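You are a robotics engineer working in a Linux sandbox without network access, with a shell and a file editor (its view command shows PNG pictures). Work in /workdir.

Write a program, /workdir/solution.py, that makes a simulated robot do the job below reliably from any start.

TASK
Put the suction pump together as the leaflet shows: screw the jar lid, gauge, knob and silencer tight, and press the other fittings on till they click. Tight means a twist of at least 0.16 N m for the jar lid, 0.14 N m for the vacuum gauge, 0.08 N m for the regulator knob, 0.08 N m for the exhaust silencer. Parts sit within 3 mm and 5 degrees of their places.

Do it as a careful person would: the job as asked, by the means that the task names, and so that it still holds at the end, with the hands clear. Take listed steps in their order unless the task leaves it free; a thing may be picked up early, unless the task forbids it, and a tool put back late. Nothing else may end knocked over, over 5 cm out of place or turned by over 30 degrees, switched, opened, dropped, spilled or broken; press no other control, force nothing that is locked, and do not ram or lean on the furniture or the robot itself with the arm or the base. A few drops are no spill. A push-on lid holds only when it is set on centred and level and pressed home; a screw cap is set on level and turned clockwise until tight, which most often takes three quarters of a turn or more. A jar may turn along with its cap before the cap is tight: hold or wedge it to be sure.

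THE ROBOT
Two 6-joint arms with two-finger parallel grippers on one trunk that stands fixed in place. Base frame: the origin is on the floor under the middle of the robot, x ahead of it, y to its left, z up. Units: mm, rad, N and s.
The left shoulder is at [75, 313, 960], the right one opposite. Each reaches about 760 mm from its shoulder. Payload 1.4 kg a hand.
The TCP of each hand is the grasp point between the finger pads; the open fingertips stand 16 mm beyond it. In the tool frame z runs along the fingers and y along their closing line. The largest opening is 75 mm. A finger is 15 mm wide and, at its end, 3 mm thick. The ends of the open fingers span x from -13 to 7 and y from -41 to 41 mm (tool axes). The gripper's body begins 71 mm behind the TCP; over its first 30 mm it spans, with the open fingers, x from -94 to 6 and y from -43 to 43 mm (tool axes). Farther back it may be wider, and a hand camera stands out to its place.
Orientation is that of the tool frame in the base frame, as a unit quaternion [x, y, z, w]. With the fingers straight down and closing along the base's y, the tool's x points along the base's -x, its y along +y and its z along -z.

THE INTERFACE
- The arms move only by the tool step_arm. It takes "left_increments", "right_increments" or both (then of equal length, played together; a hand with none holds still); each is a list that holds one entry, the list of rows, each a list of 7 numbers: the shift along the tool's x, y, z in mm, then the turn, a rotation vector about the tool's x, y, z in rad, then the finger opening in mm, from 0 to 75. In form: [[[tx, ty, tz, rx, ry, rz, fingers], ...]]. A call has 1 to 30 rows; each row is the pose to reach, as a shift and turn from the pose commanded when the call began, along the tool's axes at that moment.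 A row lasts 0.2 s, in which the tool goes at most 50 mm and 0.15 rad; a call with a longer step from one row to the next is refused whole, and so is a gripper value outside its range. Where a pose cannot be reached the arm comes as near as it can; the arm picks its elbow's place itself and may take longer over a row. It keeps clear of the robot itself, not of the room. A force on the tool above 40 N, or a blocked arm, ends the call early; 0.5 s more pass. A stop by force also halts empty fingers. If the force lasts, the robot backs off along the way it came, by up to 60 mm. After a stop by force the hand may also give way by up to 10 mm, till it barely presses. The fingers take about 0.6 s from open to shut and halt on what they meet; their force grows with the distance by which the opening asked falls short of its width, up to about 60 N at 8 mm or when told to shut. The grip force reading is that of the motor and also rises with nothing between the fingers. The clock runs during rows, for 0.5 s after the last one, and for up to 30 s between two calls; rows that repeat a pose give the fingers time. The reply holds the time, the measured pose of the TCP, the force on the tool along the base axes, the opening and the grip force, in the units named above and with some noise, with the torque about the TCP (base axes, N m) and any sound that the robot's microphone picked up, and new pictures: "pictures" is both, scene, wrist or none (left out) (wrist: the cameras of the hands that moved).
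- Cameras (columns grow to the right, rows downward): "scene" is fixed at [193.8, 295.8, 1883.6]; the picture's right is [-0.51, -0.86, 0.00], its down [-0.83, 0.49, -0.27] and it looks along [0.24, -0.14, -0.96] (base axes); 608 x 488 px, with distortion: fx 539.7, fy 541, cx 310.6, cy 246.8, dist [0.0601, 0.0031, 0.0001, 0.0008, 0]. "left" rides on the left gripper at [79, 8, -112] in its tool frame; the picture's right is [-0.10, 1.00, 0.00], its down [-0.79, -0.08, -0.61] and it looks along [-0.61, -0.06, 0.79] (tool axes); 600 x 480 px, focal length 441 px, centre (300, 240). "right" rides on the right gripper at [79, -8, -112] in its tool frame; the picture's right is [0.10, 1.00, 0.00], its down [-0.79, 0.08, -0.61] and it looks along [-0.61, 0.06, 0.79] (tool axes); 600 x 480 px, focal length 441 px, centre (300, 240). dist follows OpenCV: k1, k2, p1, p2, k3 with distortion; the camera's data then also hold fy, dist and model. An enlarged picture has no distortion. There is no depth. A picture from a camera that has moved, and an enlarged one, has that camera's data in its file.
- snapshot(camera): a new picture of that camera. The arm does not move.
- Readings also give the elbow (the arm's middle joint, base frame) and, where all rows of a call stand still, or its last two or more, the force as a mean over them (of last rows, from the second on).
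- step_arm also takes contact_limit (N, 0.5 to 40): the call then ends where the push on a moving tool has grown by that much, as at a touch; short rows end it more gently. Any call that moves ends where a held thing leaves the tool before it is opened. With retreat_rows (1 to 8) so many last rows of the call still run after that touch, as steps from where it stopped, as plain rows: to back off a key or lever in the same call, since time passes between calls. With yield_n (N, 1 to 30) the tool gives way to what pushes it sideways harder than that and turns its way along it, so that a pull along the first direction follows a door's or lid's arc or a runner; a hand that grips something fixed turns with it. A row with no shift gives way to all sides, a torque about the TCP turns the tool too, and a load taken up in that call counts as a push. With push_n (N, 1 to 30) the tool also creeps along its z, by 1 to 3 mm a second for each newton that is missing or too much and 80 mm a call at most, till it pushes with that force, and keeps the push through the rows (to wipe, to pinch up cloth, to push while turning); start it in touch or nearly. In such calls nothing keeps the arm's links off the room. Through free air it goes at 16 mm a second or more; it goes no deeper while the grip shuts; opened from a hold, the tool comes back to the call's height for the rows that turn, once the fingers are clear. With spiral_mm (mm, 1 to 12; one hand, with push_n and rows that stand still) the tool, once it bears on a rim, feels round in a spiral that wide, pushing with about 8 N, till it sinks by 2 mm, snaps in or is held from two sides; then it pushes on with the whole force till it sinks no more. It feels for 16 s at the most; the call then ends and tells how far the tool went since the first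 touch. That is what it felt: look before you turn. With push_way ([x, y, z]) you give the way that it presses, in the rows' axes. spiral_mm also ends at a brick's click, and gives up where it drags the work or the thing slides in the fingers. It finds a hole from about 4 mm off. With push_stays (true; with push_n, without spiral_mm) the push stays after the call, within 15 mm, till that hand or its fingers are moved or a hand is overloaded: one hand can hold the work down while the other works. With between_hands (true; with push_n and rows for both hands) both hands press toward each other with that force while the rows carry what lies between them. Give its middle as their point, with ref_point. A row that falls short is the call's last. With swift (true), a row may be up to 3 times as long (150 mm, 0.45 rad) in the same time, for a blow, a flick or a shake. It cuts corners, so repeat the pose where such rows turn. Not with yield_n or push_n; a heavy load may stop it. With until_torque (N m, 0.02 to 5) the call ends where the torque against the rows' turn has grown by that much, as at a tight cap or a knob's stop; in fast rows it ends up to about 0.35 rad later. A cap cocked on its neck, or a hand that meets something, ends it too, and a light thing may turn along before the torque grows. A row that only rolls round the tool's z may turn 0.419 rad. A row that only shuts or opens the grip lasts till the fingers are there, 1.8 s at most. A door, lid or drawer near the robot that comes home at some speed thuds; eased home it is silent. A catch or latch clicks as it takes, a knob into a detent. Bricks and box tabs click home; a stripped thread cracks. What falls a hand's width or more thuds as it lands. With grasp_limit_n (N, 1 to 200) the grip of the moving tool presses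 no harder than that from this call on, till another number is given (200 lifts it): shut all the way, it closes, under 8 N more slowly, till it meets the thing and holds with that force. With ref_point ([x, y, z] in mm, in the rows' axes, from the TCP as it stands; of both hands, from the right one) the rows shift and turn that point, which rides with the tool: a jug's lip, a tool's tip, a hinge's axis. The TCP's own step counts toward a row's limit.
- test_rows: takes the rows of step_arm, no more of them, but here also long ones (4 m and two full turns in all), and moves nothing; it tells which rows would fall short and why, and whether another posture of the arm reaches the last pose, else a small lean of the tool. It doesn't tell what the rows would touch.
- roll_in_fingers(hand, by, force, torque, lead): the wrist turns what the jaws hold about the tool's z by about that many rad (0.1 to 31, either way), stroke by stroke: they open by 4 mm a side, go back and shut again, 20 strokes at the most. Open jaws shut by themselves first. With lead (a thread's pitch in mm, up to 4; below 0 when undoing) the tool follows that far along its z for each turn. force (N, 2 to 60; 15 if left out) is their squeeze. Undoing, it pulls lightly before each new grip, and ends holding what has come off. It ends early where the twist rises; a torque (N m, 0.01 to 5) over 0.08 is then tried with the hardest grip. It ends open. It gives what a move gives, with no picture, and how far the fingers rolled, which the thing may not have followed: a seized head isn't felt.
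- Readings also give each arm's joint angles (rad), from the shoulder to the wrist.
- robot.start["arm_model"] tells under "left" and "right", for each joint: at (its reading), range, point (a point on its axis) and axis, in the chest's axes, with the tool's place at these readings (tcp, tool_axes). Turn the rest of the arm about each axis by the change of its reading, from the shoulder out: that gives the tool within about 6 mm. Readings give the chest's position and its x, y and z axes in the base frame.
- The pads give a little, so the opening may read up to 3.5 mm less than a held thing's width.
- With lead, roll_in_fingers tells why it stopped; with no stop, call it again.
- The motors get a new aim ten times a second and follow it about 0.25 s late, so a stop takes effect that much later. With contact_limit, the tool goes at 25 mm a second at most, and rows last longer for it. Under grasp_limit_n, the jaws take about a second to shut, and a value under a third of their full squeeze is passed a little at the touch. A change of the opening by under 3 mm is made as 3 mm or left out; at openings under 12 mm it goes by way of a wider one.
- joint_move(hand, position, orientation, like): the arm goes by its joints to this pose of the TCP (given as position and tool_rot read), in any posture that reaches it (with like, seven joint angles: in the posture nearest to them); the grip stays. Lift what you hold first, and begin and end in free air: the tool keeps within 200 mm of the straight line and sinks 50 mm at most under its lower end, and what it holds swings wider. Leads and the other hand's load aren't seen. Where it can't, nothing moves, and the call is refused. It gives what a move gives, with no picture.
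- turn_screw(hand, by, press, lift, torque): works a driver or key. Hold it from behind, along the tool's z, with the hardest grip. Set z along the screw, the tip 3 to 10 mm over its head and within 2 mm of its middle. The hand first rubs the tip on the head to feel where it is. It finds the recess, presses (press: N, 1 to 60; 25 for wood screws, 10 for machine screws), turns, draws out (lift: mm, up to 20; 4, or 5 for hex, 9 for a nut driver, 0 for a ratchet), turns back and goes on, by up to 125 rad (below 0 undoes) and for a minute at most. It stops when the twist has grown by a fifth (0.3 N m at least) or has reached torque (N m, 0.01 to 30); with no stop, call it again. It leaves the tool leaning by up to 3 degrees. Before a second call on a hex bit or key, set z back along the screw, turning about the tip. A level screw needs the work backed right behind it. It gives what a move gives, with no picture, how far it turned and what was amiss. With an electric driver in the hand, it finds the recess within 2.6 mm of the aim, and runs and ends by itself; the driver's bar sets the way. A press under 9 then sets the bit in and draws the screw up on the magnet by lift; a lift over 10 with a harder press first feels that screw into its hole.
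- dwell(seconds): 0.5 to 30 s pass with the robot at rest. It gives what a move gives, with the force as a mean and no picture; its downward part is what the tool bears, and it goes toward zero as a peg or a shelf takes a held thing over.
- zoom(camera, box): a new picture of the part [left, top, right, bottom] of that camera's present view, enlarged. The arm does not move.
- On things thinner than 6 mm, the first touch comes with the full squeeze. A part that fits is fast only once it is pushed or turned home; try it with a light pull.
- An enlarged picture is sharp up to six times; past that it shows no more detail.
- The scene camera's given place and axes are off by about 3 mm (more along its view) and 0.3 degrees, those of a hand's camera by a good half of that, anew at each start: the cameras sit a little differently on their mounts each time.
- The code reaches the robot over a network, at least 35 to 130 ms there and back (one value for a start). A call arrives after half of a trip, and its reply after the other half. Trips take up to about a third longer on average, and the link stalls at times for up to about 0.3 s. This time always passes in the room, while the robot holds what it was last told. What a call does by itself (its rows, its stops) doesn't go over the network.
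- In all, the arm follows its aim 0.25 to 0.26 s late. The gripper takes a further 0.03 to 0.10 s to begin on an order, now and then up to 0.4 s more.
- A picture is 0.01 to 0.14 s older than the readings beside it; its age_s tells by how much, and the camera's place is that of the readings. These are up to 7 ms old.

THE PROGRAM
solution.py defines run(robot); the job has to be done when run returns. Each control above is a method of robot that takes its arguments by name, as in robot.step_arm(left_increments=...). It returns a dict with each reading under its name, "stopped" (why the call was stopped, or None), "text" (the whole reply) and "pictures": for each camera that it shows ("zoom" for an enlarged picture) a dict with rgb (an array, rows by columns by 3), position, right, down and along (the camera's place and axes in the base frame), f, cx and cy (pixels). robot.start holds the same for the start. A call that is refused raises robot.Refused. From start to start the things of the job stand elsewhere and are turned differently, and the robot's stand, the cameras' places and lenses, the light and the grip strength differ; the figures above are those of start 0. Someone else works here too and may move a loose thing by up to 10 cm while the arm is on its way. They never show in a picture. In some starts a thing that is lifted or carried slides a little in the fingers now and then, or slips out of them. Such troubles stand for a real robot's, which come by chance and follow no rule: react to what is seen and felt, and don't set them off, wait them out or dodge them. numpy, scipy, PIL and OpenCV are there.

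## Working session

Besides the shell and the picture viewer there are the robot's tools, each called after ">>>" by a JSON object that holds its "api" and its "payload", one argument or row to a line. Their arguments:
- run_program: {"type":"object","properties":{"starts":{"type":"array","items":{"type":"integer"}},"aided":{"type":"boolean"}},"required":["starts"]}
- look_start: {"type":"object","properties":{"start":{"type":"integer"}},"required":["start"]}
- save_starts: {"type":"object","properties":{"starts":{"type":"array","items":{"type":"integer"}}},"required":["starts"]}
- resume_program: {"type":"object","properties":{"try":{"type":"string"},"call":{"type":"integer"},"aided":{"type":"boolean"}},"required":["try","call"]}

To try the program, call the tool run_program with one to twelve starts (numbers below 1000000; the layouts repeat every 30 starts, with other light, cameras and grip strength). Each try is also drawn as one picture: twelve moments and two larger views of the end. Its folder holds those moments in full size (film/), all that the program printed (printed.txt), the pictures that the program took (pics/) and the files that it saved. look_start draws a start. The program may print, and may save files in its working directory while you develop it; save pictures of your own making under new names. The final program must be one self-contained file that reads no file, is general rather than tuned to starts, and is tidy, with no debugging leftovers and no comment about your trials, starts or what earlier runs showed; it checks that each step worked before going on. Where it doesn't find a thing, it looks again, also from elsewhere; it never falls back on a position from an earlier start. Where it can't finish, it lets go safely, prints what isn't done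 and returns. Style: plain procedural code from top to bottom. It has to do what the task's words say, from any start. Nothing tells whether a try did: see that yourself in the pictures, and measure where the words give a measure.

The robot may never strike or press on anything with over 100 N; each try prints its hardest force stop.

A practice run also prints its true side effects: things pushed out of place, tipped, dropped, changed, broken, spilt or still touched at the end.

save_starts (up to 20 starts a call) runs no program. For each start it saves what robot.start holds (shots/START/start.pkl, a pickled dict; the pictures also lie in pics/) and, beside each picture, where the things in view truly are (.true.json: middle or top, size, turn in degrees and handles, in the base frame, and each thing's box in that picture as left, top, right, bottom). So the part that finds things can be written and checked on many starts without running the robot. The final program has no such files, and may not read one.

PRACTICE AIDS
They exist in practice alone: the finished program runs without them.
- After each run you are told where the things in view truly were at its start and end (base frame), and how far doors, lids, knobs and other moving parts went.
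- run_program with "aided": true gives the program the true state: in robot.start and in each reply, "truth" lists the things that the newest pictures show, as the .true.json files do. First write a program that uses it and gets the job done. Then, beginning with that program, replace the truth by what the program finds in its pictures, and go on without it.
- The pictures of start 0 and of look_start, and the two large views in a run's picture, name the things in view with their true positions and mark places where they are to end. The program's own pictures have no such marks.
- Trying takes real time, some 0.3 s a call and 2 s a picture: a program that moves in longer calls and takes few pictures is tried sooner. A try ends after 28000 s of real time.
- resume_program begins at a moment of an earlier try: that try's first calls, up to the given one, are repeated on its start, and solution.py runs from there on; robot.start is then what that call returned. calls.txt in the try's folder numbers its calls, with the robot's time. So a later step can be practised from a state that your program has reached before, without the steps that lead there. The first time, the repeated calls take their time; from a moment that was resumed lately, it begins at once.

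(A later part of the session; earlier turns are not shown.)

```bash
cd /workdir && cat src/f_plan.py
```

```text
# ---------------------------------------------------------------- how each part is held and where it goes

ANY, SQUARE, ACROSS = tuple(range(24)), (0, 6, 12, 18), (0, 12)
STEP = np.pi / 12
SHALLOWER = 3
CHANGES = ("hand over", "set down", "hand over and back")
LEANS = np.radians((-150, -130, -110, -90, -70, -50, -33, -22, -11, 0, 10, 20, 30, 40, 48, 55, 63, 75, 90, 110, 130, 150, 180))


def hold(at, width, sides=ANY, cost=0.0, slack=26):
    """A place for the pads by which a part can be fitted, with the azimuths (in steps) that suit it."""
    return {"frame": pose(None, at), "width": width, "sides": list(sides), "cost": cost, "final": True, "slack": slack}


def spare(at, width, sides=ANY, cost=0.0, rolled=False):
    """A hold that is only good for moving a part; rolled, the fingers close along its axis."""
    return {**hold(at, width, sides, cost), "frame": pose(rot_x(rolled * np.pi / 2), at), "final": False}


def job(way, on, at, entry, rest, holds, squeeze=30, stands=True):
    """How a part is fitted, on what and where, and how far above that it first touches and comes to rest."""
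    return {"way": way, "on": on, "at": np.array(at, float), "entry": entry, "rest": rest, "holds": holds, "squeeze": squeeze,
            "stands": stands}


JOBS = {
    "pump": job("tow", None, (0, 0, 0), 0, 0,
                [spare(np.add(at, 11 * UP), width, cost=3 - width / 7) for at, width in
                 ((HANDLE_SOCKETS[0], 18.4), (HANDLE_SOCKETS[1], 18.4), (FILTER_PORT, 21.4), (GAUGE_STUD, 12.2))]
                + [spare(np.add(HOLSTER_SOCKET, 18 * UP), 31.6)], 200),
    "jar": job("set", "pump", POCKET, 35, 0,
               [hold((0, 0, 70), 56, SQUARE), hold((0, 0, 95), 48, cost=1), spare((0, 0, 18), 56, SQUARE)], 25),
    "cage": job("set", "jar", (0, 0, 64), 36, 0,
                [hold((0, 0, 48), 24, slack=12), spare((0, 0, 10), 24), spare((0, 0, 22), 24), spare((0, 0, 36), 48)], 20),
    "ball": job("lay", "cage", (0, 0, 49), 1, 3, [hold((0, 0, 13), 14)], 15),
    "gasket": job("lay", "cage", (0, 0, 38), 10, 7, [hold((0, 0, 5.5), 47)], 5),
    "lid": job("screw", "jar", (0, 0, 89.6), 17.5, 4, [hold((0, 0, 15), 58), hold((0, 0, 22), 58, cost=1), spare((0, 0, 6), 58)]),
    "silencer": job("screw", "pump", SILENCER_STUD, 11.5, 4,
                    [hold((0, 0, 30), 25), hold((0, 0, 21), 25, cost=0.5), hold((0, 0, 37), 25, cost=1.5), spare((0, 0, 4), 22),
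                     spare((0, 0, 20), 40, ACROSS, 1.5, rolled=True)]),
    "knob": job("screw", "pump", KNOB_STUD, 11.5, 8,
                [hold((0, 0, 21), 28), hold((0, 0, 26), 28, cost=1.5), spare((0, 0, 3), 19.4), spare((0, 0, 16), 28)]),
    "gauge": job("screw", "pump", GAUGE_STUD, 11.5, 3,
                 [hold((0, 0, 22), 43.6), hold((0, 0, 27), 43.6, cost=1.5), spare((0, 0, 2), 22.8), spare((0, 0, 17), 43.6)]),
    "elbow": job("press", "lid", (0, -20.3, 26.3), 13.5, 8,
                 [hold((0, 0, 17), 14, (5, 6, 7, 17, 18, 19)), hold((0, 0, 23), 14, (5, 6, 7, 17, 18, 19), 1),
                  hold((0, -6.5, 19), 27, ACROSS, 1), spare((0, 0, 2), 14), spare((0, 0, 13), 26, ACROSS, 1, rolled=True),
                  spare((0, -16, 19), 8.5, cost=1, rolled=True)]),
    "filter": job("press", "pump", FILTER_PORT, 12.2, 8,
                  [hold((0, 0, 42.5), 10.8), hold((0, 0, 22), 44, cost=0.3), spare((0, 0, 3), 11.8)], stands=False),
    "holster": job("set", "pump", HOLSTER_SOCKET, 24.7, 0,
                   [hold((0, 0, 72), 23.6), hold((0, 0, 82), 23.6, cost=0.5), spare((0, 0, 14), 23.6), spare((0, 0, 36), 23.6)]),
    "pipe": job("press", "pump", (-46.3, 0, DECK + 32), 14, 8,
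                [hold((27, 0, 41.3), 11.8, ACROSS), spare((-24, 0, 41.3), 11.8, ACROSS), spare((-41.5, 0, 10), 15.4),
                 spare((41.5, 0, 10), 18)]
                + [spare((x, 0, 41.3), 11.8, ACROSS, 0.5, rolled=True) for x in (-24, 24)]),
    "wand": job("set", "holster", (0, 0, 4), 81, 0, [hold((0, 0, 109), 14.8), spare((0, 0, 80), 14.8)], stands=False),
    "handle": job("press", "pump", (45.15, 59.9, DECK), 15.1, 9,
                  [hold((0, 0, 57), 17.4, ACROSS)] + [spare((x, 0, z), 15.8) for x in (-42, 42) for z in (23, 38)]
                  + [spare((x, 0, 58), 14, ACROSS, 0.5, rolled=True) for x in (-23, 23)], stands=False),
}


def seat_poses(name):
    """The poses, alike by symmetry, in which a part may be put on."""
    base = pose_of(JOBS[name]["on"]) @ pose(None, JOBS[name]["at"])
    period = STEP if JOBS[name]["way"] == "screw" else KINDS[name]["period"] or STEP
    return base @ pose(rot_z(np.arange(0, 6.28, period)))


def grasps_of(name):
    """Tool poses in a part's frame, by hold, lean and azimuth."""
    R = rot_z(STEP * np.arange(24)) @ rot_y(-LEANS)[:, None] @ DOWN
    return np.array([place["frame"] @ pose(R, -R @ PAD) for place in JOBS[name]["holds"]])


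def grasp_on(name):
    """The tool's pose in the frame of the part that it holds."""
    return inverse(world["things"][name]["pose"])


def padded(balls):
    """The balls, with a margin round all but those of the fingers."""
    return balls + np.where(balls[..., 3:] > 12, (0, 0, 0, 4), 0)


def grasp_costs(name):
    """What each grasp costs in itself; infinite where it doesn't suit or the hand would meet the part."""
    grasps = grasps_of(name)
    costs = np.full(grasps.shape[:3], np.inf)
    for k, place in enumerate(JOBS[name]["holds"]):
        balls = carried(grasps[k][:, place["sides"]], padded(hand_balls(place["width"] + 3)))
        costs[k][:, place["sides"]] = np.where(gap_to(balls, name, np.eye(4), 2) > -1, place["cost"], np.inf)
    return costs


def backed(T, distance=40):
    return T @ pose(None, (0, 0, -distance))


def pose_costs(hand, T, width, without, leeway=0):
    """What it costs to have the tool at each pose and to back out of it; infinite where it can't, even with some leeway."""
    q = joints_at(hand, T)
    room = np.minimum(joint_room(hand, q), joint_room(hand, joints_at(hand, backed(T)))) + leeway / 80
    low = carried(T, BODY_BALLS)
    usable = (room > 0) & ((low[..., 2] - low[..., 3]).min(-1) > TABLE_Z + 3)
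    costs = np.full(room.shape, np.inf)
    if usable.any():
        T, q, balls = T[usable], q[usable], hand_balls(width + 10)
        at, behind = arm_balls(hand, q, balls), carried(backed(T), balls)
        shut = carried(T, hand_balls(width)[balls[:, 2] > 5])
        grown = np.concatenate([shut, padded(at)], -2)
        beside = np.minimum(clearance(at + (0, 0, 9, 0), without, 14), clearance(behind, without, 14)) + leeway
        downward = np.arccos(np.clip(-T[:, 2, 2], -1, 1))
        cost = (downward ** 2 + 0.4 * (q[:, 4] - np.pi / 2) ** 2 + 0.08 * q[:, 5] ** 2 + 0.05 / (room[usable] + 0.03)
                + 6 / np.maximum(beside, 1))
        costs[usable] = np.where((clearance(grown, without, 2) > -1.5 - leeway) & (beside > 2) & (trunk_gap(behind) > 3), cost, np.inf)
    return costs


def lifting_costs(hand, T, rise, leeway=0):
    """Nothing where the tool can go straight up from each pose, else infinite."""
    return np.where(joint_room(hand, joints_at(hand, shifted(T, rise * UP))) > -leeway / 80, 0, np.inf)


def stroke_lengths(costs):
    """For each azimuth, how many steps the tool can turn clockwise from there."""
    free = np.stack([np.roll(costs, k, -1) < np.inf for k in range(13)])
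    return np.maximum(np.cumprod(free, 0).sum(0) - 1, 0)


def hardest_push(hand, q):
    """The downward force at which the soft joints give so far that the arm counts as blocked."""
    effects = np.nan_to_num(jacobian(hand, q, PAD))
    return 0.67 / (np.linalg.norm((effects[..., 3:, :] * effects[..., 2:3, :] / 1000 / STIFFNESS).sum(-1), axis=-1) + 1e-9)


def blindness(hand, name, T):
    """For each tool pose at a part's seat, what it costs if the camera is below the seat, straight over it or behind a thing."""
    above = shifted(T, (JOBS[name]["entry"] + 5) * UP)
    sight = carried(above, np.c_[np.linspace(mount(hand)[:3, 3], PAD, 14)[:-3], np.zeros(11)])
    lower = sight[..., 0, 2] < seat_poses(name)[0][2, 3] + JOBS[name]["entry"] + 5
    plumb = unit(sight[..., 0, :3] - sight[..., -1, :3])[..., 2] > 0.975
    return 4 * lower + plumb + 1.5 * (clearance(sight, [name], 1) < 0)


def fitting_costs(hand, name, T, width, leeway=0):
    """What it costs to fit a part with the tool at poses that are listed by azimuth along the last axis."""
    work = JOBS[name]
    lowest = shifted(T, 3 * UP) if work["way"] == "lay" else T
    costs = pose_costs(hand, lowest, width, [name], leeway) + lifting_costs(hand, T, work["entry"] + 24, leeway)
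    costs += blindness(hand, name, T)
    if work["way"] == "screw":
        costs[stroke_lengths(costs) < 1] = np.inf
    if work["way"] == "press":
        costs += ((38 if name == "pipe" else 34) / hardest_push(hand, joints_at(hand, T))) ** 10
    return costs


def seat_costs(hand, name, leeway=0):
    """What it costs to fit a part with each grasp."""
    grasps, seats = grasps_of(name), seat_poses(name)
    costs = np.full(grasps.shape[:3], np.inf)
    for k, place in enumerate(JOBS[name]["holds"]):
        if place["final"]:
            costs[k] = fitting_costs(hand, name, seats[0] @ grasps[k], place["width"], leeway)
    if name == "ball":
        return np.full(costs.shape, costs.min())
    return np.min([np.roll(costs, k, -1) for k in range(0, 24, 24 // len(seats))], 0) + grasp_costs(name)


def pick_costs(hand, name, T, leeway=0):
    """What it costs to pick a part at pose T up with each grasp, which may be a little shallower if need be."""
    grasps, costs = grasps_of(name), grasp_costs(name)
    for k, place in enumerate(JOBS[name]["holds"]):
        suits = costs[k] < np.inf
        tools = backed(T @ grasps[k][suits], SHALLOWER)
        costs[k][suits] += pose_costs(hand, tools, place["width"], [name], leeway) + lifting_costs(hand, tools, 50, leeway)
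    return costs


def all_seats_in_reach():
    """Whether every part can be fitted in its turn, even with the pump a little farther off and the elbow on the far side."""
    things = dict(world["things"])
    put("pump", shifted(pose_of("pump"), (8, 0, 0)))
    reached = True
    for name in PARTS:
        reached = reached and any(seat_costs(hand, name).min() < 9 for hand in HANDS)
        put(name, min(seat_poses(name), key=lambda T: T[0, 1]))
    world["things"] = things
    return reached


def plan_towing():
    """The hand and grasp for pulling the pump nearer along the line of the hand, and the free way that it is to go."""
    T = pose_of("pump")
    tools = T @ grasps_of("pump")
    for k, *index in cheapest(np.array([pick_costs(hand, "pump", T) - 8 * tools[..., 0, 2] for hand in HANDS]), 40):
        way = -45 * unit(tools[tuple(index)][:3, 2] * (1, 1, 0))
        if way[0] < -25 and clearance(part_balls("pump", shifted(T, way)), ["pump"]) > 3:
            return HANDS[k], tuple(index), way
    raise Setback("it can't be pulled nearer")


def cheapest(costs, count):
    """The indices of the least finite costs, best first."""
    order = np.argsort(costs, axis=None)[:count]
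    return [np.unravel_index(k, costs.shape) for k in order if costs.flat[k] < np.inf]


def best_seat(hand, name):
    """Which of a held part's seat poses suits the arm best, or None."""
    held, width = world["things"][name]["pose"], arms[hand]["opening"]
    if name == "ball":
        grasps = grasps_of(name)[0]
        for index in cheapest(fitting_costs(hand, name, seat_poses(name)[0] @ grasps, width), 1):
            R = grasps[index][:3, :3].T
            put(name, pose(R, apply(held, SHAPES[name]["middle"]) - R @ SHAPES[name]["middle"]), hand)
            return 0
    costs = fitting_costs(hand, name, seat_poses(name) @ inverse(held), width, 2)
    return costs.argmin() if arms[hand]["hold"]["final"] and costs.min() < np.inf else None


def plan_tamping(name, opening):
    """The hand and grasp that suit best for pressing on a part that is on its seat."""
    grasps = grasps_of(name)[0]
    tools = shifted(pose_of(name) @ grasps, 3 * UP)
    costs = [fitting_costs(hand, name, tools, opening) + np.nan_to_num(np.abs(joints_at(hand, tools) - true_joints(hand))).max(-1)
             for hand in HANDS]
    for k, *index in cheapest(np.array(costs), 1):
        return HANDS[k], grasps[tuple(index)]
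    raise Setback("no hand can press it down")


def plan_strokes(name):
    """The hand, the grasp and the angle of the longest easy stroke for screwing a started part down."""
    tools, width = pose_of(name) @ grasps_of(name)[0], JOBS[name]["holds"][0]["width"]
    costs = np.array([pose_costs(hand, tools, min(width + 8, 65), [name]) for hand in HANDS]) + grasp_costs(name)[0]
    worst = np.maximum.accumulate([np.roll(costs, k, -1) for k in range(13)])[1:]
    for steps, k, *index in cheapest(worst + 30 / np.arange(1, 13)[:, None, None, None], 1):
        return HANDS[k], (0, *index), STEP * (steps + 1)
    raise Setback("no hand can turn it")


# ---------------------------------------------------------------- changing the grasp


def ways_to_rest(name, grasp):
    """The turns in which a held part can lie or stand, the one in which the tool comes most steeply first."""
    rests = KINDS[name]["rests"][0 if JOBS[name]["stands"] else 1:]
    spins = rot_z(np.arange(0, 6.28, KINDS[name]["period"] or STEP))
    rests = [min(R @ spins, key=lambda R: R[2] @ grasp[:3, 2]) for R in rests]
    return sorted(rests, key=lambda R: R[2] @ grasp[:3, 2])


def plan_setting_down(hand, name, grasp, width, R, seats=None):
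    """A free pose in which a hand can set a part down, tilted by R, and from which it can go to its seats; or None."""
    places = world["random"].uniform((180, -450, 0), (680, 600, 0), (2500, 3))
    places = places[work_area(places, -30)]
    places[:, 2] = floor_height(places)
    reach = np.linalg.norm((SHAPES[name]["corners"] - SHAPES[name]["middle"]) @ R[:2].T, axis=1).max()
    around = places[:, None] + np.vstack([circle(reach + 14, 16), circle(reach / 2, 6)])
    free = ((floor_height(around) == places[:, 2:]).all(1) & (places[:, 2] < TABLE_Z + 10)
            & (clearance(np.concatenate([around + 7 * UP, 0 * around[..., :1]], -1), [name], 7) > 6))
    if not free.any():
        return None
    T = np.array([resting_pose(name, rot_z(world["random"].uniform(0, 2 * np.pi)) @ R, place) for place in places[free]])
    costs = pose_costs(hand, T @ grasp, width, [name]) + lifting_costs(hand, T @ grasp, 40) + np.abs(T[:, 1, 3]) / 150
    options = []
    for index in cheapest(costs, 30):
        onward = min((pick_costs(each, name, T[index]) + seats[each]).min() for each in HANDS) if seats else 0
        if onward < np.inf:
            options.append((costs[index] + onward, T[index]))
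        if len(options) == 4:
            break
    return min(options, key=lambda option: option[0], default=(0, None))[1]


def room_beside(name, grasp, width, costs):
    """Adds to the costs of a second hand's grasps what the nearness of the first hand costs."""
    first = carried(grasp, np.vstack([hand_balls(width), hand_balls(width + 10)[:2 * len(FINGER_BALLS)]]))
    grasps, costs = grasps_of(name), costs.copy()
    for k, place in enumerate(JOBS[name]["holds"]):
        costs[k][grasps[k][..., :3, 2] @ grasp[:3, 2] > 0.3] = np.inf
        usable = costs[k] < np.inf
        if usable.any():
            balls = hand_balls(place["width"] + 14)
            balls[:, 3] *= 1.4
            gaps = gap_between(carried(grasps[k][usable], balls), first)
            costs[k][usable] += np.where(gaps > 2.5, 15 / np.maximum(gaps, 1), np.inf)
    return costs


def plan_meeting(hand, grasp, second):
    """A pose in the air at which both hands reach a part with their grasps, or None."""
    random = world["random"]
    T = pose(Rotation.from_quat(random.normal(size=(6000, 4))).as_matrix(), random.uniform((300, -120, 880), (520, 120, 1150), (6000, 3)))
    tools = {hand: T @ grasp, OTHER[hand]: T @ second}
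    q = {each: joints_at(each, tools[each]) for each in HANDS}
    room = np.min([joint_room(each, joints_at(each, backed(tools[each], distance))) for each in HANDS for distance in (0, 45)], 0)
    for index in cheapest(np.where(room > 0.04, T[:, 2, 3] / 1500 - np.minimum(room, 0.25), np.inf), 40):
        balls = [arm_balls(each, q[each][index], BODY_BALLS) for each in HANDS]
        gaps = [min(clearance(own), trunk_gap(own), gap_between(own[:10], other)) for own, other in (balls, balls[::-1])]
        if min(gaps) > 35 and clearance(np.c_[T[index][None, :3, 3], 50]) > 40:
            return T[index]
    return None


def plan_handing_over(hand, name, grasp, width, seats, and_back):
    """The other hand's grasp and the part's pose for handing it over to be fitted, or to be handed back; or None."""
    costs = grasp_costs(name) + world["random"].uniform(0, 1, seats[hand].shape) if and_back else seats[OTHER[hand]]
    for index in cheapest(room_beside(name, grasp, width, costs), 8):
        second, place = grasps_of(name)[index], JOBS[name]["holds"][index[0]]
        T = plan_meeting(hand, grasp, second)
        if T is not None and (not and_back or plan_handing_over(OTHER[hand], name, second, place["width"], seats, False)):
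            return index, T
    return None


def plan_change(way, hand, name, grasp, width, seats):
    """The other hand's grasp (None to set the part down) and the part's pose for one way of changing grasps, or None."""
    if way != "set down":
        return plan_handing_over(hand, name, grasp, width, seats, way == "hand over and back")
    for R in ways_to_rest(name, grasp)[:2]:
        T = plan_setting_down(hand, name, grasp, width, R, seats) if R[2] @ grasp[:3, 2] < -0.2 else None
        if T is not None:
            return None, T
    return None


def choose_grasp(name, leeway=0):
    """The hand and grasp with which to pick a part up: one that also fits it, or else one that can be changed."""
    seats = {hand: seat_costs(hand, name, leeway / 3) for hand in HANDS}
    picks = np.array([pick_costs(hand, name, pose_of(name), leeway) for hand in HANDS])
    direct = picks + [seats[hand] for hand in HANDS]
    easiest = min(seats[hand].min() for hand in HANDS)
    if direct.min() > picks.min() + easiest + 4:
        picks += world["random"].uniform(0, 1, picks.shape)
        for way in CHANGES:
            for k, *index in cheapest(np.where(picks == picks.min(-1, keepdims=True), picks, np.inf), 6 if way == "set down" else 40):
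                index = tuple(index)
                if plan_change(way, HANDS[k], name, grasps_of(name)[index], JOBS[name]["holds"][index[0]]["width"], seats):
                    return HANDS[k], index, way
    for k, *index in cheapest(direct, 1):
        return HANDS[k], tuple(index), None
    for k, *index in cheapest(picks + easiest, 1):
        return HANDS[k], tuple(index), "set down"
    if leeway < 5:
        return choose_grasp(name, leeway + 2.5)
    lose(name)
    raise Setback("no grasp suits it")
```

```bash
cd /workdir && cat src/g_hands.py
```

```text
# ---------------------------------------------------------------- looking closely

IN_HAND = (1, 0.3, 1, 0.006, 0.008, 0.006)
SLID = (8, 0.5, 8, 0.03, 0.3, 0.03)
OFFERED = (5, 5, 5, 0.02, 0.02, 0.02)
SEATED = (1, 1, 3, 0.02, 0.02, 0.05)
TURNING = (0.7, 0.7, 0.7, 0.005, 0.005, 0.2)


def anchors():
    """The things whose places are sure, with how far each may still be off."""
    return {**dict.fromkeys(LANDMARKS, SETTLED), **dict.fromkeys(world["fitted"], FIXED)}


def refit(name, view):
    """Fits a held part to a view where it was, or as having slid or swung in the fingers if that is clearly better."""
    was, pivot = pose_of(name), pose_of(parent_of(name)) @ pose(None, PAD)
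    near = best_of(name, [was], [view], IN_HAND, MEDIUM)
    trials = [(max(near + 0.08, KINDS[name]["proof"] - 0.05), world["things"][name])]
    for angle in [0] if name == "ball" else np.linspace(-0.6, 0.6, 7):
        share = best_of(name, [pivot @ pose(rot_y(angle)) @ inverse(pivot) @ was], [view], SLID, WIDE)
        slip = difference(pose_of(name) @ inverse(was) @ pivot, pivot)
        trials.append((share - length(slip * (0.006, 0.006, 0.006, 0.45, 0.45, 0.45)), world["things"][name]))
    world["things"][name] = max(trials, key=lambda trial: trial[0])[1]


def doubt(name):
    """Calls for a search for a thing that doesn't show, unless one has just borne its place out."""
    place = middle_of(name)
    if length(world["doubted"].get(name, 0) - place) > 8:
        world["doubted"][name] = world["lost"][name] = place
        raise Setback(f"the {name} doesn't show where it was")


def look(hand):
    """Takes a picture, and corrects by it the pose of the arm and of what it holds."""
    view = snap(hand)
    if held_by(hand):
        refit(held_by(hand), view)
    pump = pose_of("pump")
    support = fit([view], anchors(), SCATTERED)
    shares, counts = np.array([support[name] for name in ["pump"] + world["fitted"]]).T
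    if counts.sum() > 100 and shares @ counts < 0.2 * counts.sum():
        put("pump", pump)
        doubt("pump")
    arms[hand]["error"] = view["error"]
    return view


def look_round(place, distances=(260, 380)):
    """Pictures of whatever is at a place from several sides, by the hand that is busy or else the nearer one."""
    hand, views = min(HANDS, key=lambda each: 0 if held_by(each) else length(shoulder(each) - place)), []
    column = np.array([[(*place[:2], floor_height(place) + height, 5)] for height in range(30, 220, 10)])
    point = column[np.argmax(clearance(column) > 0), 0, :3]
    clear_away(OTHER[hand])
    for _ in range(4):
        look_from_elsewhere(hand, point, views, None if held_by(hand) else 75, distances)
    return views


def settle(views, moved):
    """Fits views to the pump and the trays, finding anew any that isn't where it was. Returns whether the pump shows well."""
    for name, (share, count) in fit(copies(views), dict.fromkeys(LANDMARKS, FIXED)).items():
        if name == moved or (count > 100 and share < 0.7 * KINDS[name]["proof"]):
            poses = [T for T in guesses(name, views)[:3]
                     if name == "pump" or length(difference(T, pose_of(name)) * (1, 1, 1, 0, 0, 100)) < 150]
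            best_of(name, [pose_of(name)] + poses, views, STANDING, WIDEST)
    share, count = fit(views, anchors())["pump"]
    return share * count > KINDS["pump"]["proof"] * max(count, 300)


def find_again(name, views):
    """Searches views for a lost part, first at its seat. Returns whether it was found."""
    work, seat = JOBS[name], seat_poses(name)[0]
    put(name, seat)
    near = best_views(views, middle_of(name), 4)
    poses = [shifted(seat, work[height] * UP) for height in ("rest", "entry")]
    if len(near) > 1 and best_of(name, poses, near, TUMBLED, WIDE[1:]) > KINDS[name]["proof"] + 0.08:
        if name == "gasket" and length(offset_of(name) * (1, 1, 0.4)) < 4:
            put(name, seat)
            pass_to(name, work["on"])
        if length(offset_of(name)[:2]) < 15:
            return True
    return find(name, views, fallen=True)


def turns_up(name, views):
    pump_shows = settle(views, name)
    return find_again(name, views) if name in PARTS else pump_shows


def search(name):
    """Looks for a thing round the place where it was last, and then all over the table."""
    place = world["lost"].pop(name, None)
    if name in PARTS:
        world["things"].pop(name, None)
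    world["unseen top"] = TABLE_Z + (100 if name in PARTS else 190)
    try:
        views = [] if place is None else look_round(place)
        if views and turns_up(name, views):
            return
        for hand in HANDS:
            clear_away(OTHER[hand])
            views += scan(hand)
        turns_up(name, views)
    finally:
        world["unseen top"] = TABLE_Z - 60


# ---------------------------------------------------------------- fine moves

LANDING = np.array([0.002, 0.004, 0.004, 0.003, 0.003, 0.003])


def trim(hand, goal, point, weights):
    """Brings the tool nearer to a goal pose with as few joints as will do, while friction holds the others."""
    arm, offset, stuck = arms[hand], pose(None, apply(inverse(goal), point)), np.zeros(6)
    weights = np.array(weights)
    for _ in range(4):
        here, before = tool_pose(arm), arm["q"]
        miss = weights * difference(goal @ offset, here @ offset)
        effects = weights[:, None] * jacobian(hand, true_joints(hand), offset[:3, 3])
        options = [(miss @ miss - 0.6, None)]
        for count in (1, 2, 3, 4):
            for joints in map(list, combinations(range(6), count)):
                step = np.zeros(6)
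                step[joints] = np.linalg.lstsq(effects[:, joints], miss, rcond=None)[0]
                options.append((((effects @ step - miss) ** 2).sum() + ((effects * LANDING)[:, joints] ** 2).sum() / 2, step))
        step = min(options, key=lambda option: option[0])[1]
        if step is None:
            return
        lead = np.sign(step) * (1 + 0.25 * np.maximum(stuck * np.sign(step), 0))
        drive(hand, [holding(hand, before + step, lead)] * 2)
        stuck += np.sign(step) * (np.abs(arm["q"] - before) < 0.4 * np.abs(step))


def bear(hand, force):
    """Makes the arm, where it is, push down with a force."""
    arm = arms[hand]
    arm["push"] = -force * UP
    goal = holding(hand, arm["q"])
    drive(hand, np.vstack([np.linspace(arm["command"], goal, 4)[1:], goal]))


def clear_away(hand):
    if length(true_joints(hand) - PARKED) > 0.3:
        travel(hand, PARKED, rest=0)


# ---------------------------------------------------------------- taking and letting go


def roomy_opening(T, name, width, slack):
    """The widest useful opening at which the fingers keep clear of other things."""
    openings = np.minimum(width + np.linspace(slack, 10, 4), 75)
    balls = np.array([carried(T, hand_balls(opening)) for opening in openings])
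    gaps = clearance(balls + (0, 0, 9, 0), [name], 5) + clearance(balls, [name], 0)
    return float(openings[np.argmax(gaps + openings / 12)])


def approach(hand, name, index):
    """Brings the open hand to just short of a grasp, and looks."""
    goal, place = pose_of(name) @ grasps_of(name)[index], JOBS[name]["holds"][index[0]]
    slack = 14 if parent_of(name) in HANDS else place["slack"]
    travel(hand, joints_at(hand, backed(goal)), roomy_opening(goal, name, place["width"], slack))
    return look(hand)


def take(hand, name, index):
    """Closes a hand, which has approached a part, on it; a little farther back if the fingers catch more than that."""
    arm, grasp, place = arms[hand], grasps_of(name)[index], JOBS[name]["holds"][index[0]]
    goal, wide = pose_of(name) @ grasp, arm["grip"]
    goal = backed(goal, np.clip(-0.5 - clearance(carried(goal, hand_balls(wide)), [name]), 0, SHALLOWER))
    glide(hand, [backed(goal, 30), goal])
    if length(difference(goal, tool_pose(arm))[:3]) > 12:
        raise Setback("something is in the hand's way")
    for back in (0, 2, 4):
        if back:
            set_grip(hand, wide)
        trim(hand, backed(goal, back), apply(goal, PAD), (0.6, 0.6, 1.2 if name == "ball" else 0.6, 20, 20, 20))
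        held = inverse(tool_pose(arm)) @ pose_of(name)
        set_grip(hand, 0, JOBS[name]["squeeze"])
        if arm["opening"] < place["width"] + 2.4:
            break
    if not -5 < arm["opening"] - place["width"] < 2.4:
        raise Setback(f"the fingers closed to {arm['opening']:.0f} mm, which isn't its width")
    centre = apply(held, place["frame"][:3, 3])
    squared = pose(swing(held[:3, :3] @ grasp[:3, 1], np.array([0, 1.0, 0])), centre * (1, 0, 1))
    put(name, squared @ shifted(held, -centre), hand)
    arm["hold"] = place


def withdraw(hand):
    """Backs the hand off, or lifts it if it holds something, as far as it gains room by that."""
    T = tool_pose(arms[hand])
    ways = np.array([shifted(T, way * UP) if held_by(hand) else backed(T, way) for way in (60, 50, 40, 30, 15)])
    ways = ways[joint_room(hand, joints_at(hand, ways)) > -0.02]
    if len(ways):
        glide(hand, [ways[np.rint(arm_clearance(hand, joints_at(hand, ways)) / 4).argmax()]], 16, rest=2)


def let_go(hand, name, slack=20):
    set_grip(hand, roomy_opening(tool_pose(arms[hand]), name, arms[hand]["opening"] + 2, slack))
    withdraw(hand)


def offset_of(name):
    """Where a part is in relation to its seat."""
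    return pose_of(name)[:3, 3] - seat_poses(name)[0][:3, 3]


def leave_on_seat(hand, name, T):
    """Lets go of a part that is in its seat, turned about as pose T is."""
    seat = min(seat_poses(name), key=lambda seat: length(difference(seat, T)[3:]))
    put(name, shifted(seat, -46 * UP if name == "ball" else 0))
    pass_to(name, JOBS[name]["on"])
    world["lost"].pop(name, None)
    let_go(hand, name)


def lift(hand, height):
    """Lifts a held part by a height, and clear of its seat if it is in there; one that holds fast there is left."""
    name, T = held_by(hand), tool_pose(arms[hand])
    seated = length(offset_of(name)[:2]) < 15
    height = max(height, seated * (JOBS[name]["entry"] + 16 - offset_of(name)[2]))
    glide(hand, [shifted(T, height * UP)], rest=int(seated))
    if seated and tool_pose(arms[hand])[2, 3] - T[2, 3] < 0.4 * height:
        bear(hand, 0)
        leave_on_seat(hand, name, pose_of(name))
        raise Setback("it holds fast in its seat")


def pick(name):
    """Picks a loose part up, after a last look at it."""
    hand, index, world["change"] = choose_grasp(name)
    clear_away(OTHER[hand])
    view = approach(hand, name, index)
    was, place = pose_of(name), middle_of(name)
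    if best_of(name, [was], [view], RESTING, WIDE[1:]) < 0.7 * KINDS[name]["proof"]:
        put(name, was)
        doubt(name)
    if length(middle_of(name) - place) > 8:
        raise Setback("it has shifted")
    world["doubted"].pop(name, None)
    take(hand, name, index)
    lift(hand, 45)


def bring(hand, name, T):
    """Carries a part to pose T and looks at it there; what doesn't show in the fingers as it should is laid aside."""
    travel(hand, joints_at(hand, T @ grasp_on(name)))
    share, count = fit([look(hand)], {name: FIXED}, (1,), steady=True)[name]
    if count > 20 and share < 0.06:
        lay_aside(hand, name)
        lose(name)
        raise Setback("it doesn't show in the fingers")


def hand_over(hand, name, index, T):
    """Holds a part out at pose T, where the other hand takes it with a grasp."""
    bring(hand, name, T)
    view = approach(OTHER[hand], name, index)
    held = dict(world["things"][name])
    best_of(name, [pose_of(name)], [view], OFFERED, WIDE)
    try:
        take(OTHER[hand], name, index)
    except Setback:
        world["things"][name] = held
        raise
    let_go(hand, name, 10)


def set_down(hand, name, T):
    """Sets a held part down at pose T."""
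    travel(hand, joints_at(hand, shifted(T, 35 * UP) @ grasp_on(name)))
    look(hand)
    goal = T @ grasp_on(name)
    glide(hand, [shifted(goal, 8 * UP)], rest=0)
    glide(hand, [shifted(goal, -2 * UP)], 4)
    put(name, resting_pose(name, T[:3, :3], middle_of(name)))
    let_go(hand, name)


def change_grasp(hand, name):
    """Passes a part that can't be fitted as it is held to the other hand, or stands it where it can be taken anew."""
    seats = {each: seat_costs(each, name) for each in HANDS}
    for way in sorted(CHANGES, key=lambda way: way != world["change"]):
        plan = plan_change(way, hand, name, grasp_on(name), arms[hand]["hold"]["width"], seats)
        if plan:
            world["change"] = None
            index, T = plan
            return set_down(hand, name, T) if index is None else hand_over(hand, name, index, T)
    lay_aside(hand, name)


def lay_aside(hand, name):
    """Lays a held part on a free place: so that it rests there, or else with the hand coming straight down."""
    grasp = grasp_on(name)
    for R in ways_to_rest(name, grasp) + [DOWN @ grasp[:3, :3].T]:
        T = plan_setting_down(hand, name, grasp, arms[hand]["opening"], R)
        if T is not None:
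            return set_down(hand, name, T)
    raise Setback("there is no free place for it")


def tow_pump():
    """Pulls the pump a little nearer by one of its sockets or studs, and finds it anew."""
    hand, index, way = plan_towing()
    clear_away(OTHER[hand])
    approach(hand, "pump", index)
    T = pose_of("pump")
    take(hand, "pump", index)
    put("pump", T)
    world["lost"]["pump"] = middle_of("pump")
    begun, hinges, _ = chain(hand, true_joints(hand))
    arms[hand]["push"] = 20 * unit(hinges[3] - begun[:3, 3])
    glide(hand, [shifted(tool_pose(arms[hand]), 1.15 * way)], 3)
    bear(hand, 0)
    put("pump", shifted(T, (forward(hand, true_joints(hand)) - begun)[:3, 3] * (1, 1, 0)))
    let_go(hand, "pump")
    search("pump")


# ---------------------------------------------------------------- putting on

# The growth of torque (N m) that means tight, and the squeeze times width (N mm) that makes the pads slip at about twice that.
TIGHT, TWIST = 0.3, 1250


def tool_over(name, seat, height, yaw=0.0):
    return shifted(seat_poses(name)[seat], height * UP) @ pose(rot_z(yaw)) @ grasp_on(name)


def clicked():
    return "snap" in world["heard"]


def lower(hand, name, seat, height, aside, pace):
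    """Lets a held part down to a height over its seat, with a little twist to and fro if a sliding fit sticks."""
    glide(hand, [shifted(tool_over(name, seat, height), aside)], pace)
    if JOBS[name]["way"] == "set" and offset_of(name)[2] > height + 8:
        glide(hand, [shifted(tool_over(name, seat, height, yaw), aside) for yaw in (0.07, -0.07, 0)], 5)


def lead_in(hand, name, seat, aside):
    """Holds a part just over its seat, looks, and lets it down gently. Returns whether it went in."""
    way, entry, rest = (JOBS[name][key] for key in ("way", "entry", "rest"))
    glide(hand, [tool_over(name, seat, entry + 16), tool_over(name, seat, entry + 5)], rest=2)
    look(hand)
    keyed = KINDS[name]["period"] and way != "screw"
    goal = shifted(tool_over(name, seat, entry + 5), aside)
    trim(hand, goal, pose_of(name)[:3, 3], (1.3, 1.3, 0.2, 35, 35, 55 if keyed else 1))
    if way == "set":
        lower(hand, name, seat, entry - 16, aside, 4)
        if offset_of(name)[2] > entry - 5:
            return False
    lower(hand, name, seat, rest - 4, aside, 7 if way == "set" else 4)
    return length(offset_of(name)[:2]) < 8 and offset_of(name)[2] < max(entry + 1, rest + 2)


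def push_down(hand, forces, done):
    """Pushes down harder and harder, until that is done or the arm no longer bears up."""
    for force in np.unique(np.minimum(forces, hardest_push(hand, true_joints(hand)))):
        bear(hand, force)
        if done() or not 0.5 * force - 5 < arms[hand]["force"][2] < 33:
            break
    bear(hand, 0)


def press_home(hand, name):
    """Pushes a held part down till it clicks or is at the bottom of its seat. Returns whether it went home."""
    if JOBS[name]["way"] == "set":
        push_down(hand, (11, 19, 28), lambda: offset_of(name)[2] < 1)
        return abs(offset_of(name)[2]) < 4
    if not clicked():
        set_grip(hand, 0)
        push_down(hand, (7, 14, 20, 25, 30, 34, 38), clicked)
    return clicked()


def tamp(name):
    """Presses a ring that lies on its seat home with the tips of half-open fingers. Returns the hand that did so."""
    hand, grasp = plan_tamping(name, 36)
    clear_away(OTHER[hand])
    travel(hand, joints_at(hand, shifted(pose_of(name) @ grasp, 26 * UP)), 36)
    look(hand)
    T = pose_of(name) @ grasp
    trim(hand, shifted(T, 22 * UP), apply(T, PAD), (0.8, 0.8, 0.2, 10, 10, 1))
    glide(hand, [shifted(T, 3 * UP)], 4)
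    for force in (12, 20, 28, 0):
        bear(hand, min(force, hardest_push(hand, true_joints(hand))))
    withdraw(hand)
    return hand


def turn(hand, name, T, angles, pace, rest=0, **options):
    """Takes the tool round a part's seat, through angles counted clockwise from pose T. Returns whether torque stopped it."""
    centre = pose(None, seat_poses(name)[0][:3, 3])
    poses = centre @ pose(rot_z(-angles)) @ inverse(centre) @ T
    return drive(hand, commands_along(hand, joints_at(hand, poses), pace, rest), **options)


def grip_anew(hand, name):
    """Opens the fingers so that a part in its seat can right itself, and closes them again."""
    T = pose_of(name)
    set_grip(hand, min(arms[hand]["opening"] + 8, 75))
    set_grip(hand, 0, JOBS[name]["squeeze"])
    put(name, pose(swing(T[:3, 2], UP) @ T[:3, :3], T[:3, 3]))
    pass_to(name, hand)


def start_thread(hand, name, seat):
    """Turns a part on to its thread under a light push. Returns whether it then withstands a light pull."""
    arm, T = arms[hand], shifted(tool_over(name, seat, 0), offset_of(name))
    costs = pose_costs(hand, seat_poses(name) @ grasp_on(name), arm["opening"], [name], 2)
    arm["push"] = -4 * UP
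    turn(hand, name, T, np.linspace(0.05, STEP * np.clip(stroke_lengths(costs)[seat], 1, 3), 8), 25, until_torque=TIGHT)
    arm["push"] = 0 * UP
    if JOBS[name]["on"] == "pump":
        T = tool_pose(arm)
        glide(hand, [shifted(T, 9 * UP)], 5)
        if tool_pose(arm)[2, 3] - T[2, 3] > 5:
            return False
    bear(hand, 0)
    return True


def insert(hand, name, seat):
    """Lets a part into its seat and presses it home or starts its thread; if that fails, again a little to the side."""
    way = JOBS[name]["way"]
    for k in range(5):
        aside = rot_z(2.4 * k) @ (np.sqrt(max(k - 1, 0)), 0, 0)
        if lead_in(hand, name, seat, aside) or clicked():
            if way == "screw" and k > 0 and offset_of(name)[2] < JOBS[name]["rest"] + 2:
                grip_anew(hand, name)
            if way == "lay" or (start_thread(hand, name, seat) if way == "screw" else press_home(hand, name)):
                return
        if way == "screw" or k == 4:
            lift(hand, 22)
    world["change"] = CHANGES[0]
    raise Setback("it doesn't go in")


def put_on(hand, name, seat):
    """Brings a held part to its seat, puts it in and lets it go. One that has clicked or dropped in counts as put on."""
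    work = JOBS[name]
    bring(hand, name, shifted(seat_poses(name)[seat], (work["entry"] + 22) * UP))
    world["heard"] = ""
    try:
        insert(hand, name, seat)
    except Setback:
        if not clicked() and (held_by(hand) or work["way"] in ("screw", "press")):
            raise
    leave_on_seat(hand, name, seat_poses(name)[seat])


def tighten(name):
    """Screws a started part down stroke by stroke, until two strokes running end at the torque of a tight thread."""
    hand, index, angle = plan_strokes(name)
    arm, width = arms[hand], JOBS[name]["holds"][0]["width"]
    clear_away(OTHER[hand])
    approach(hand, name, index)
    T, wide, stops = shifted(pose_of(name), 2.5 * UP) @ grasps_of(name)[index], min(width + 18, 75), 0
    glide(hand, [backed(T, 30), T])
    for _ in range(int(9 * 2 * np.pi / angle)):
        set_grip(hand, 0, TWIST / width)
        if abs(arm["opening"] - width) > 5:
            lose(name)
            raise Setback("it has come off its thread")
        stopped = turn(hand, name, T, np.linspace(0.05, angle, 30), 25 if stops else 42, until_torque=TIGHT)
        stops = stops + 1 if stopped else 0
        if stops == 2:
            let_go(hand, name)
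            return hand
        set_grip(hand, wide)
        reached = angle / 2 - wrapped(heading(tool_pose(arm) @ inverse(T)) + angle / 2)
        turn(hand, name, T, np.linspace(reached, 0, 30), 70, rest=1, swift=True)
    lose(name)
    raise Setback("it doesn't get tight")
```

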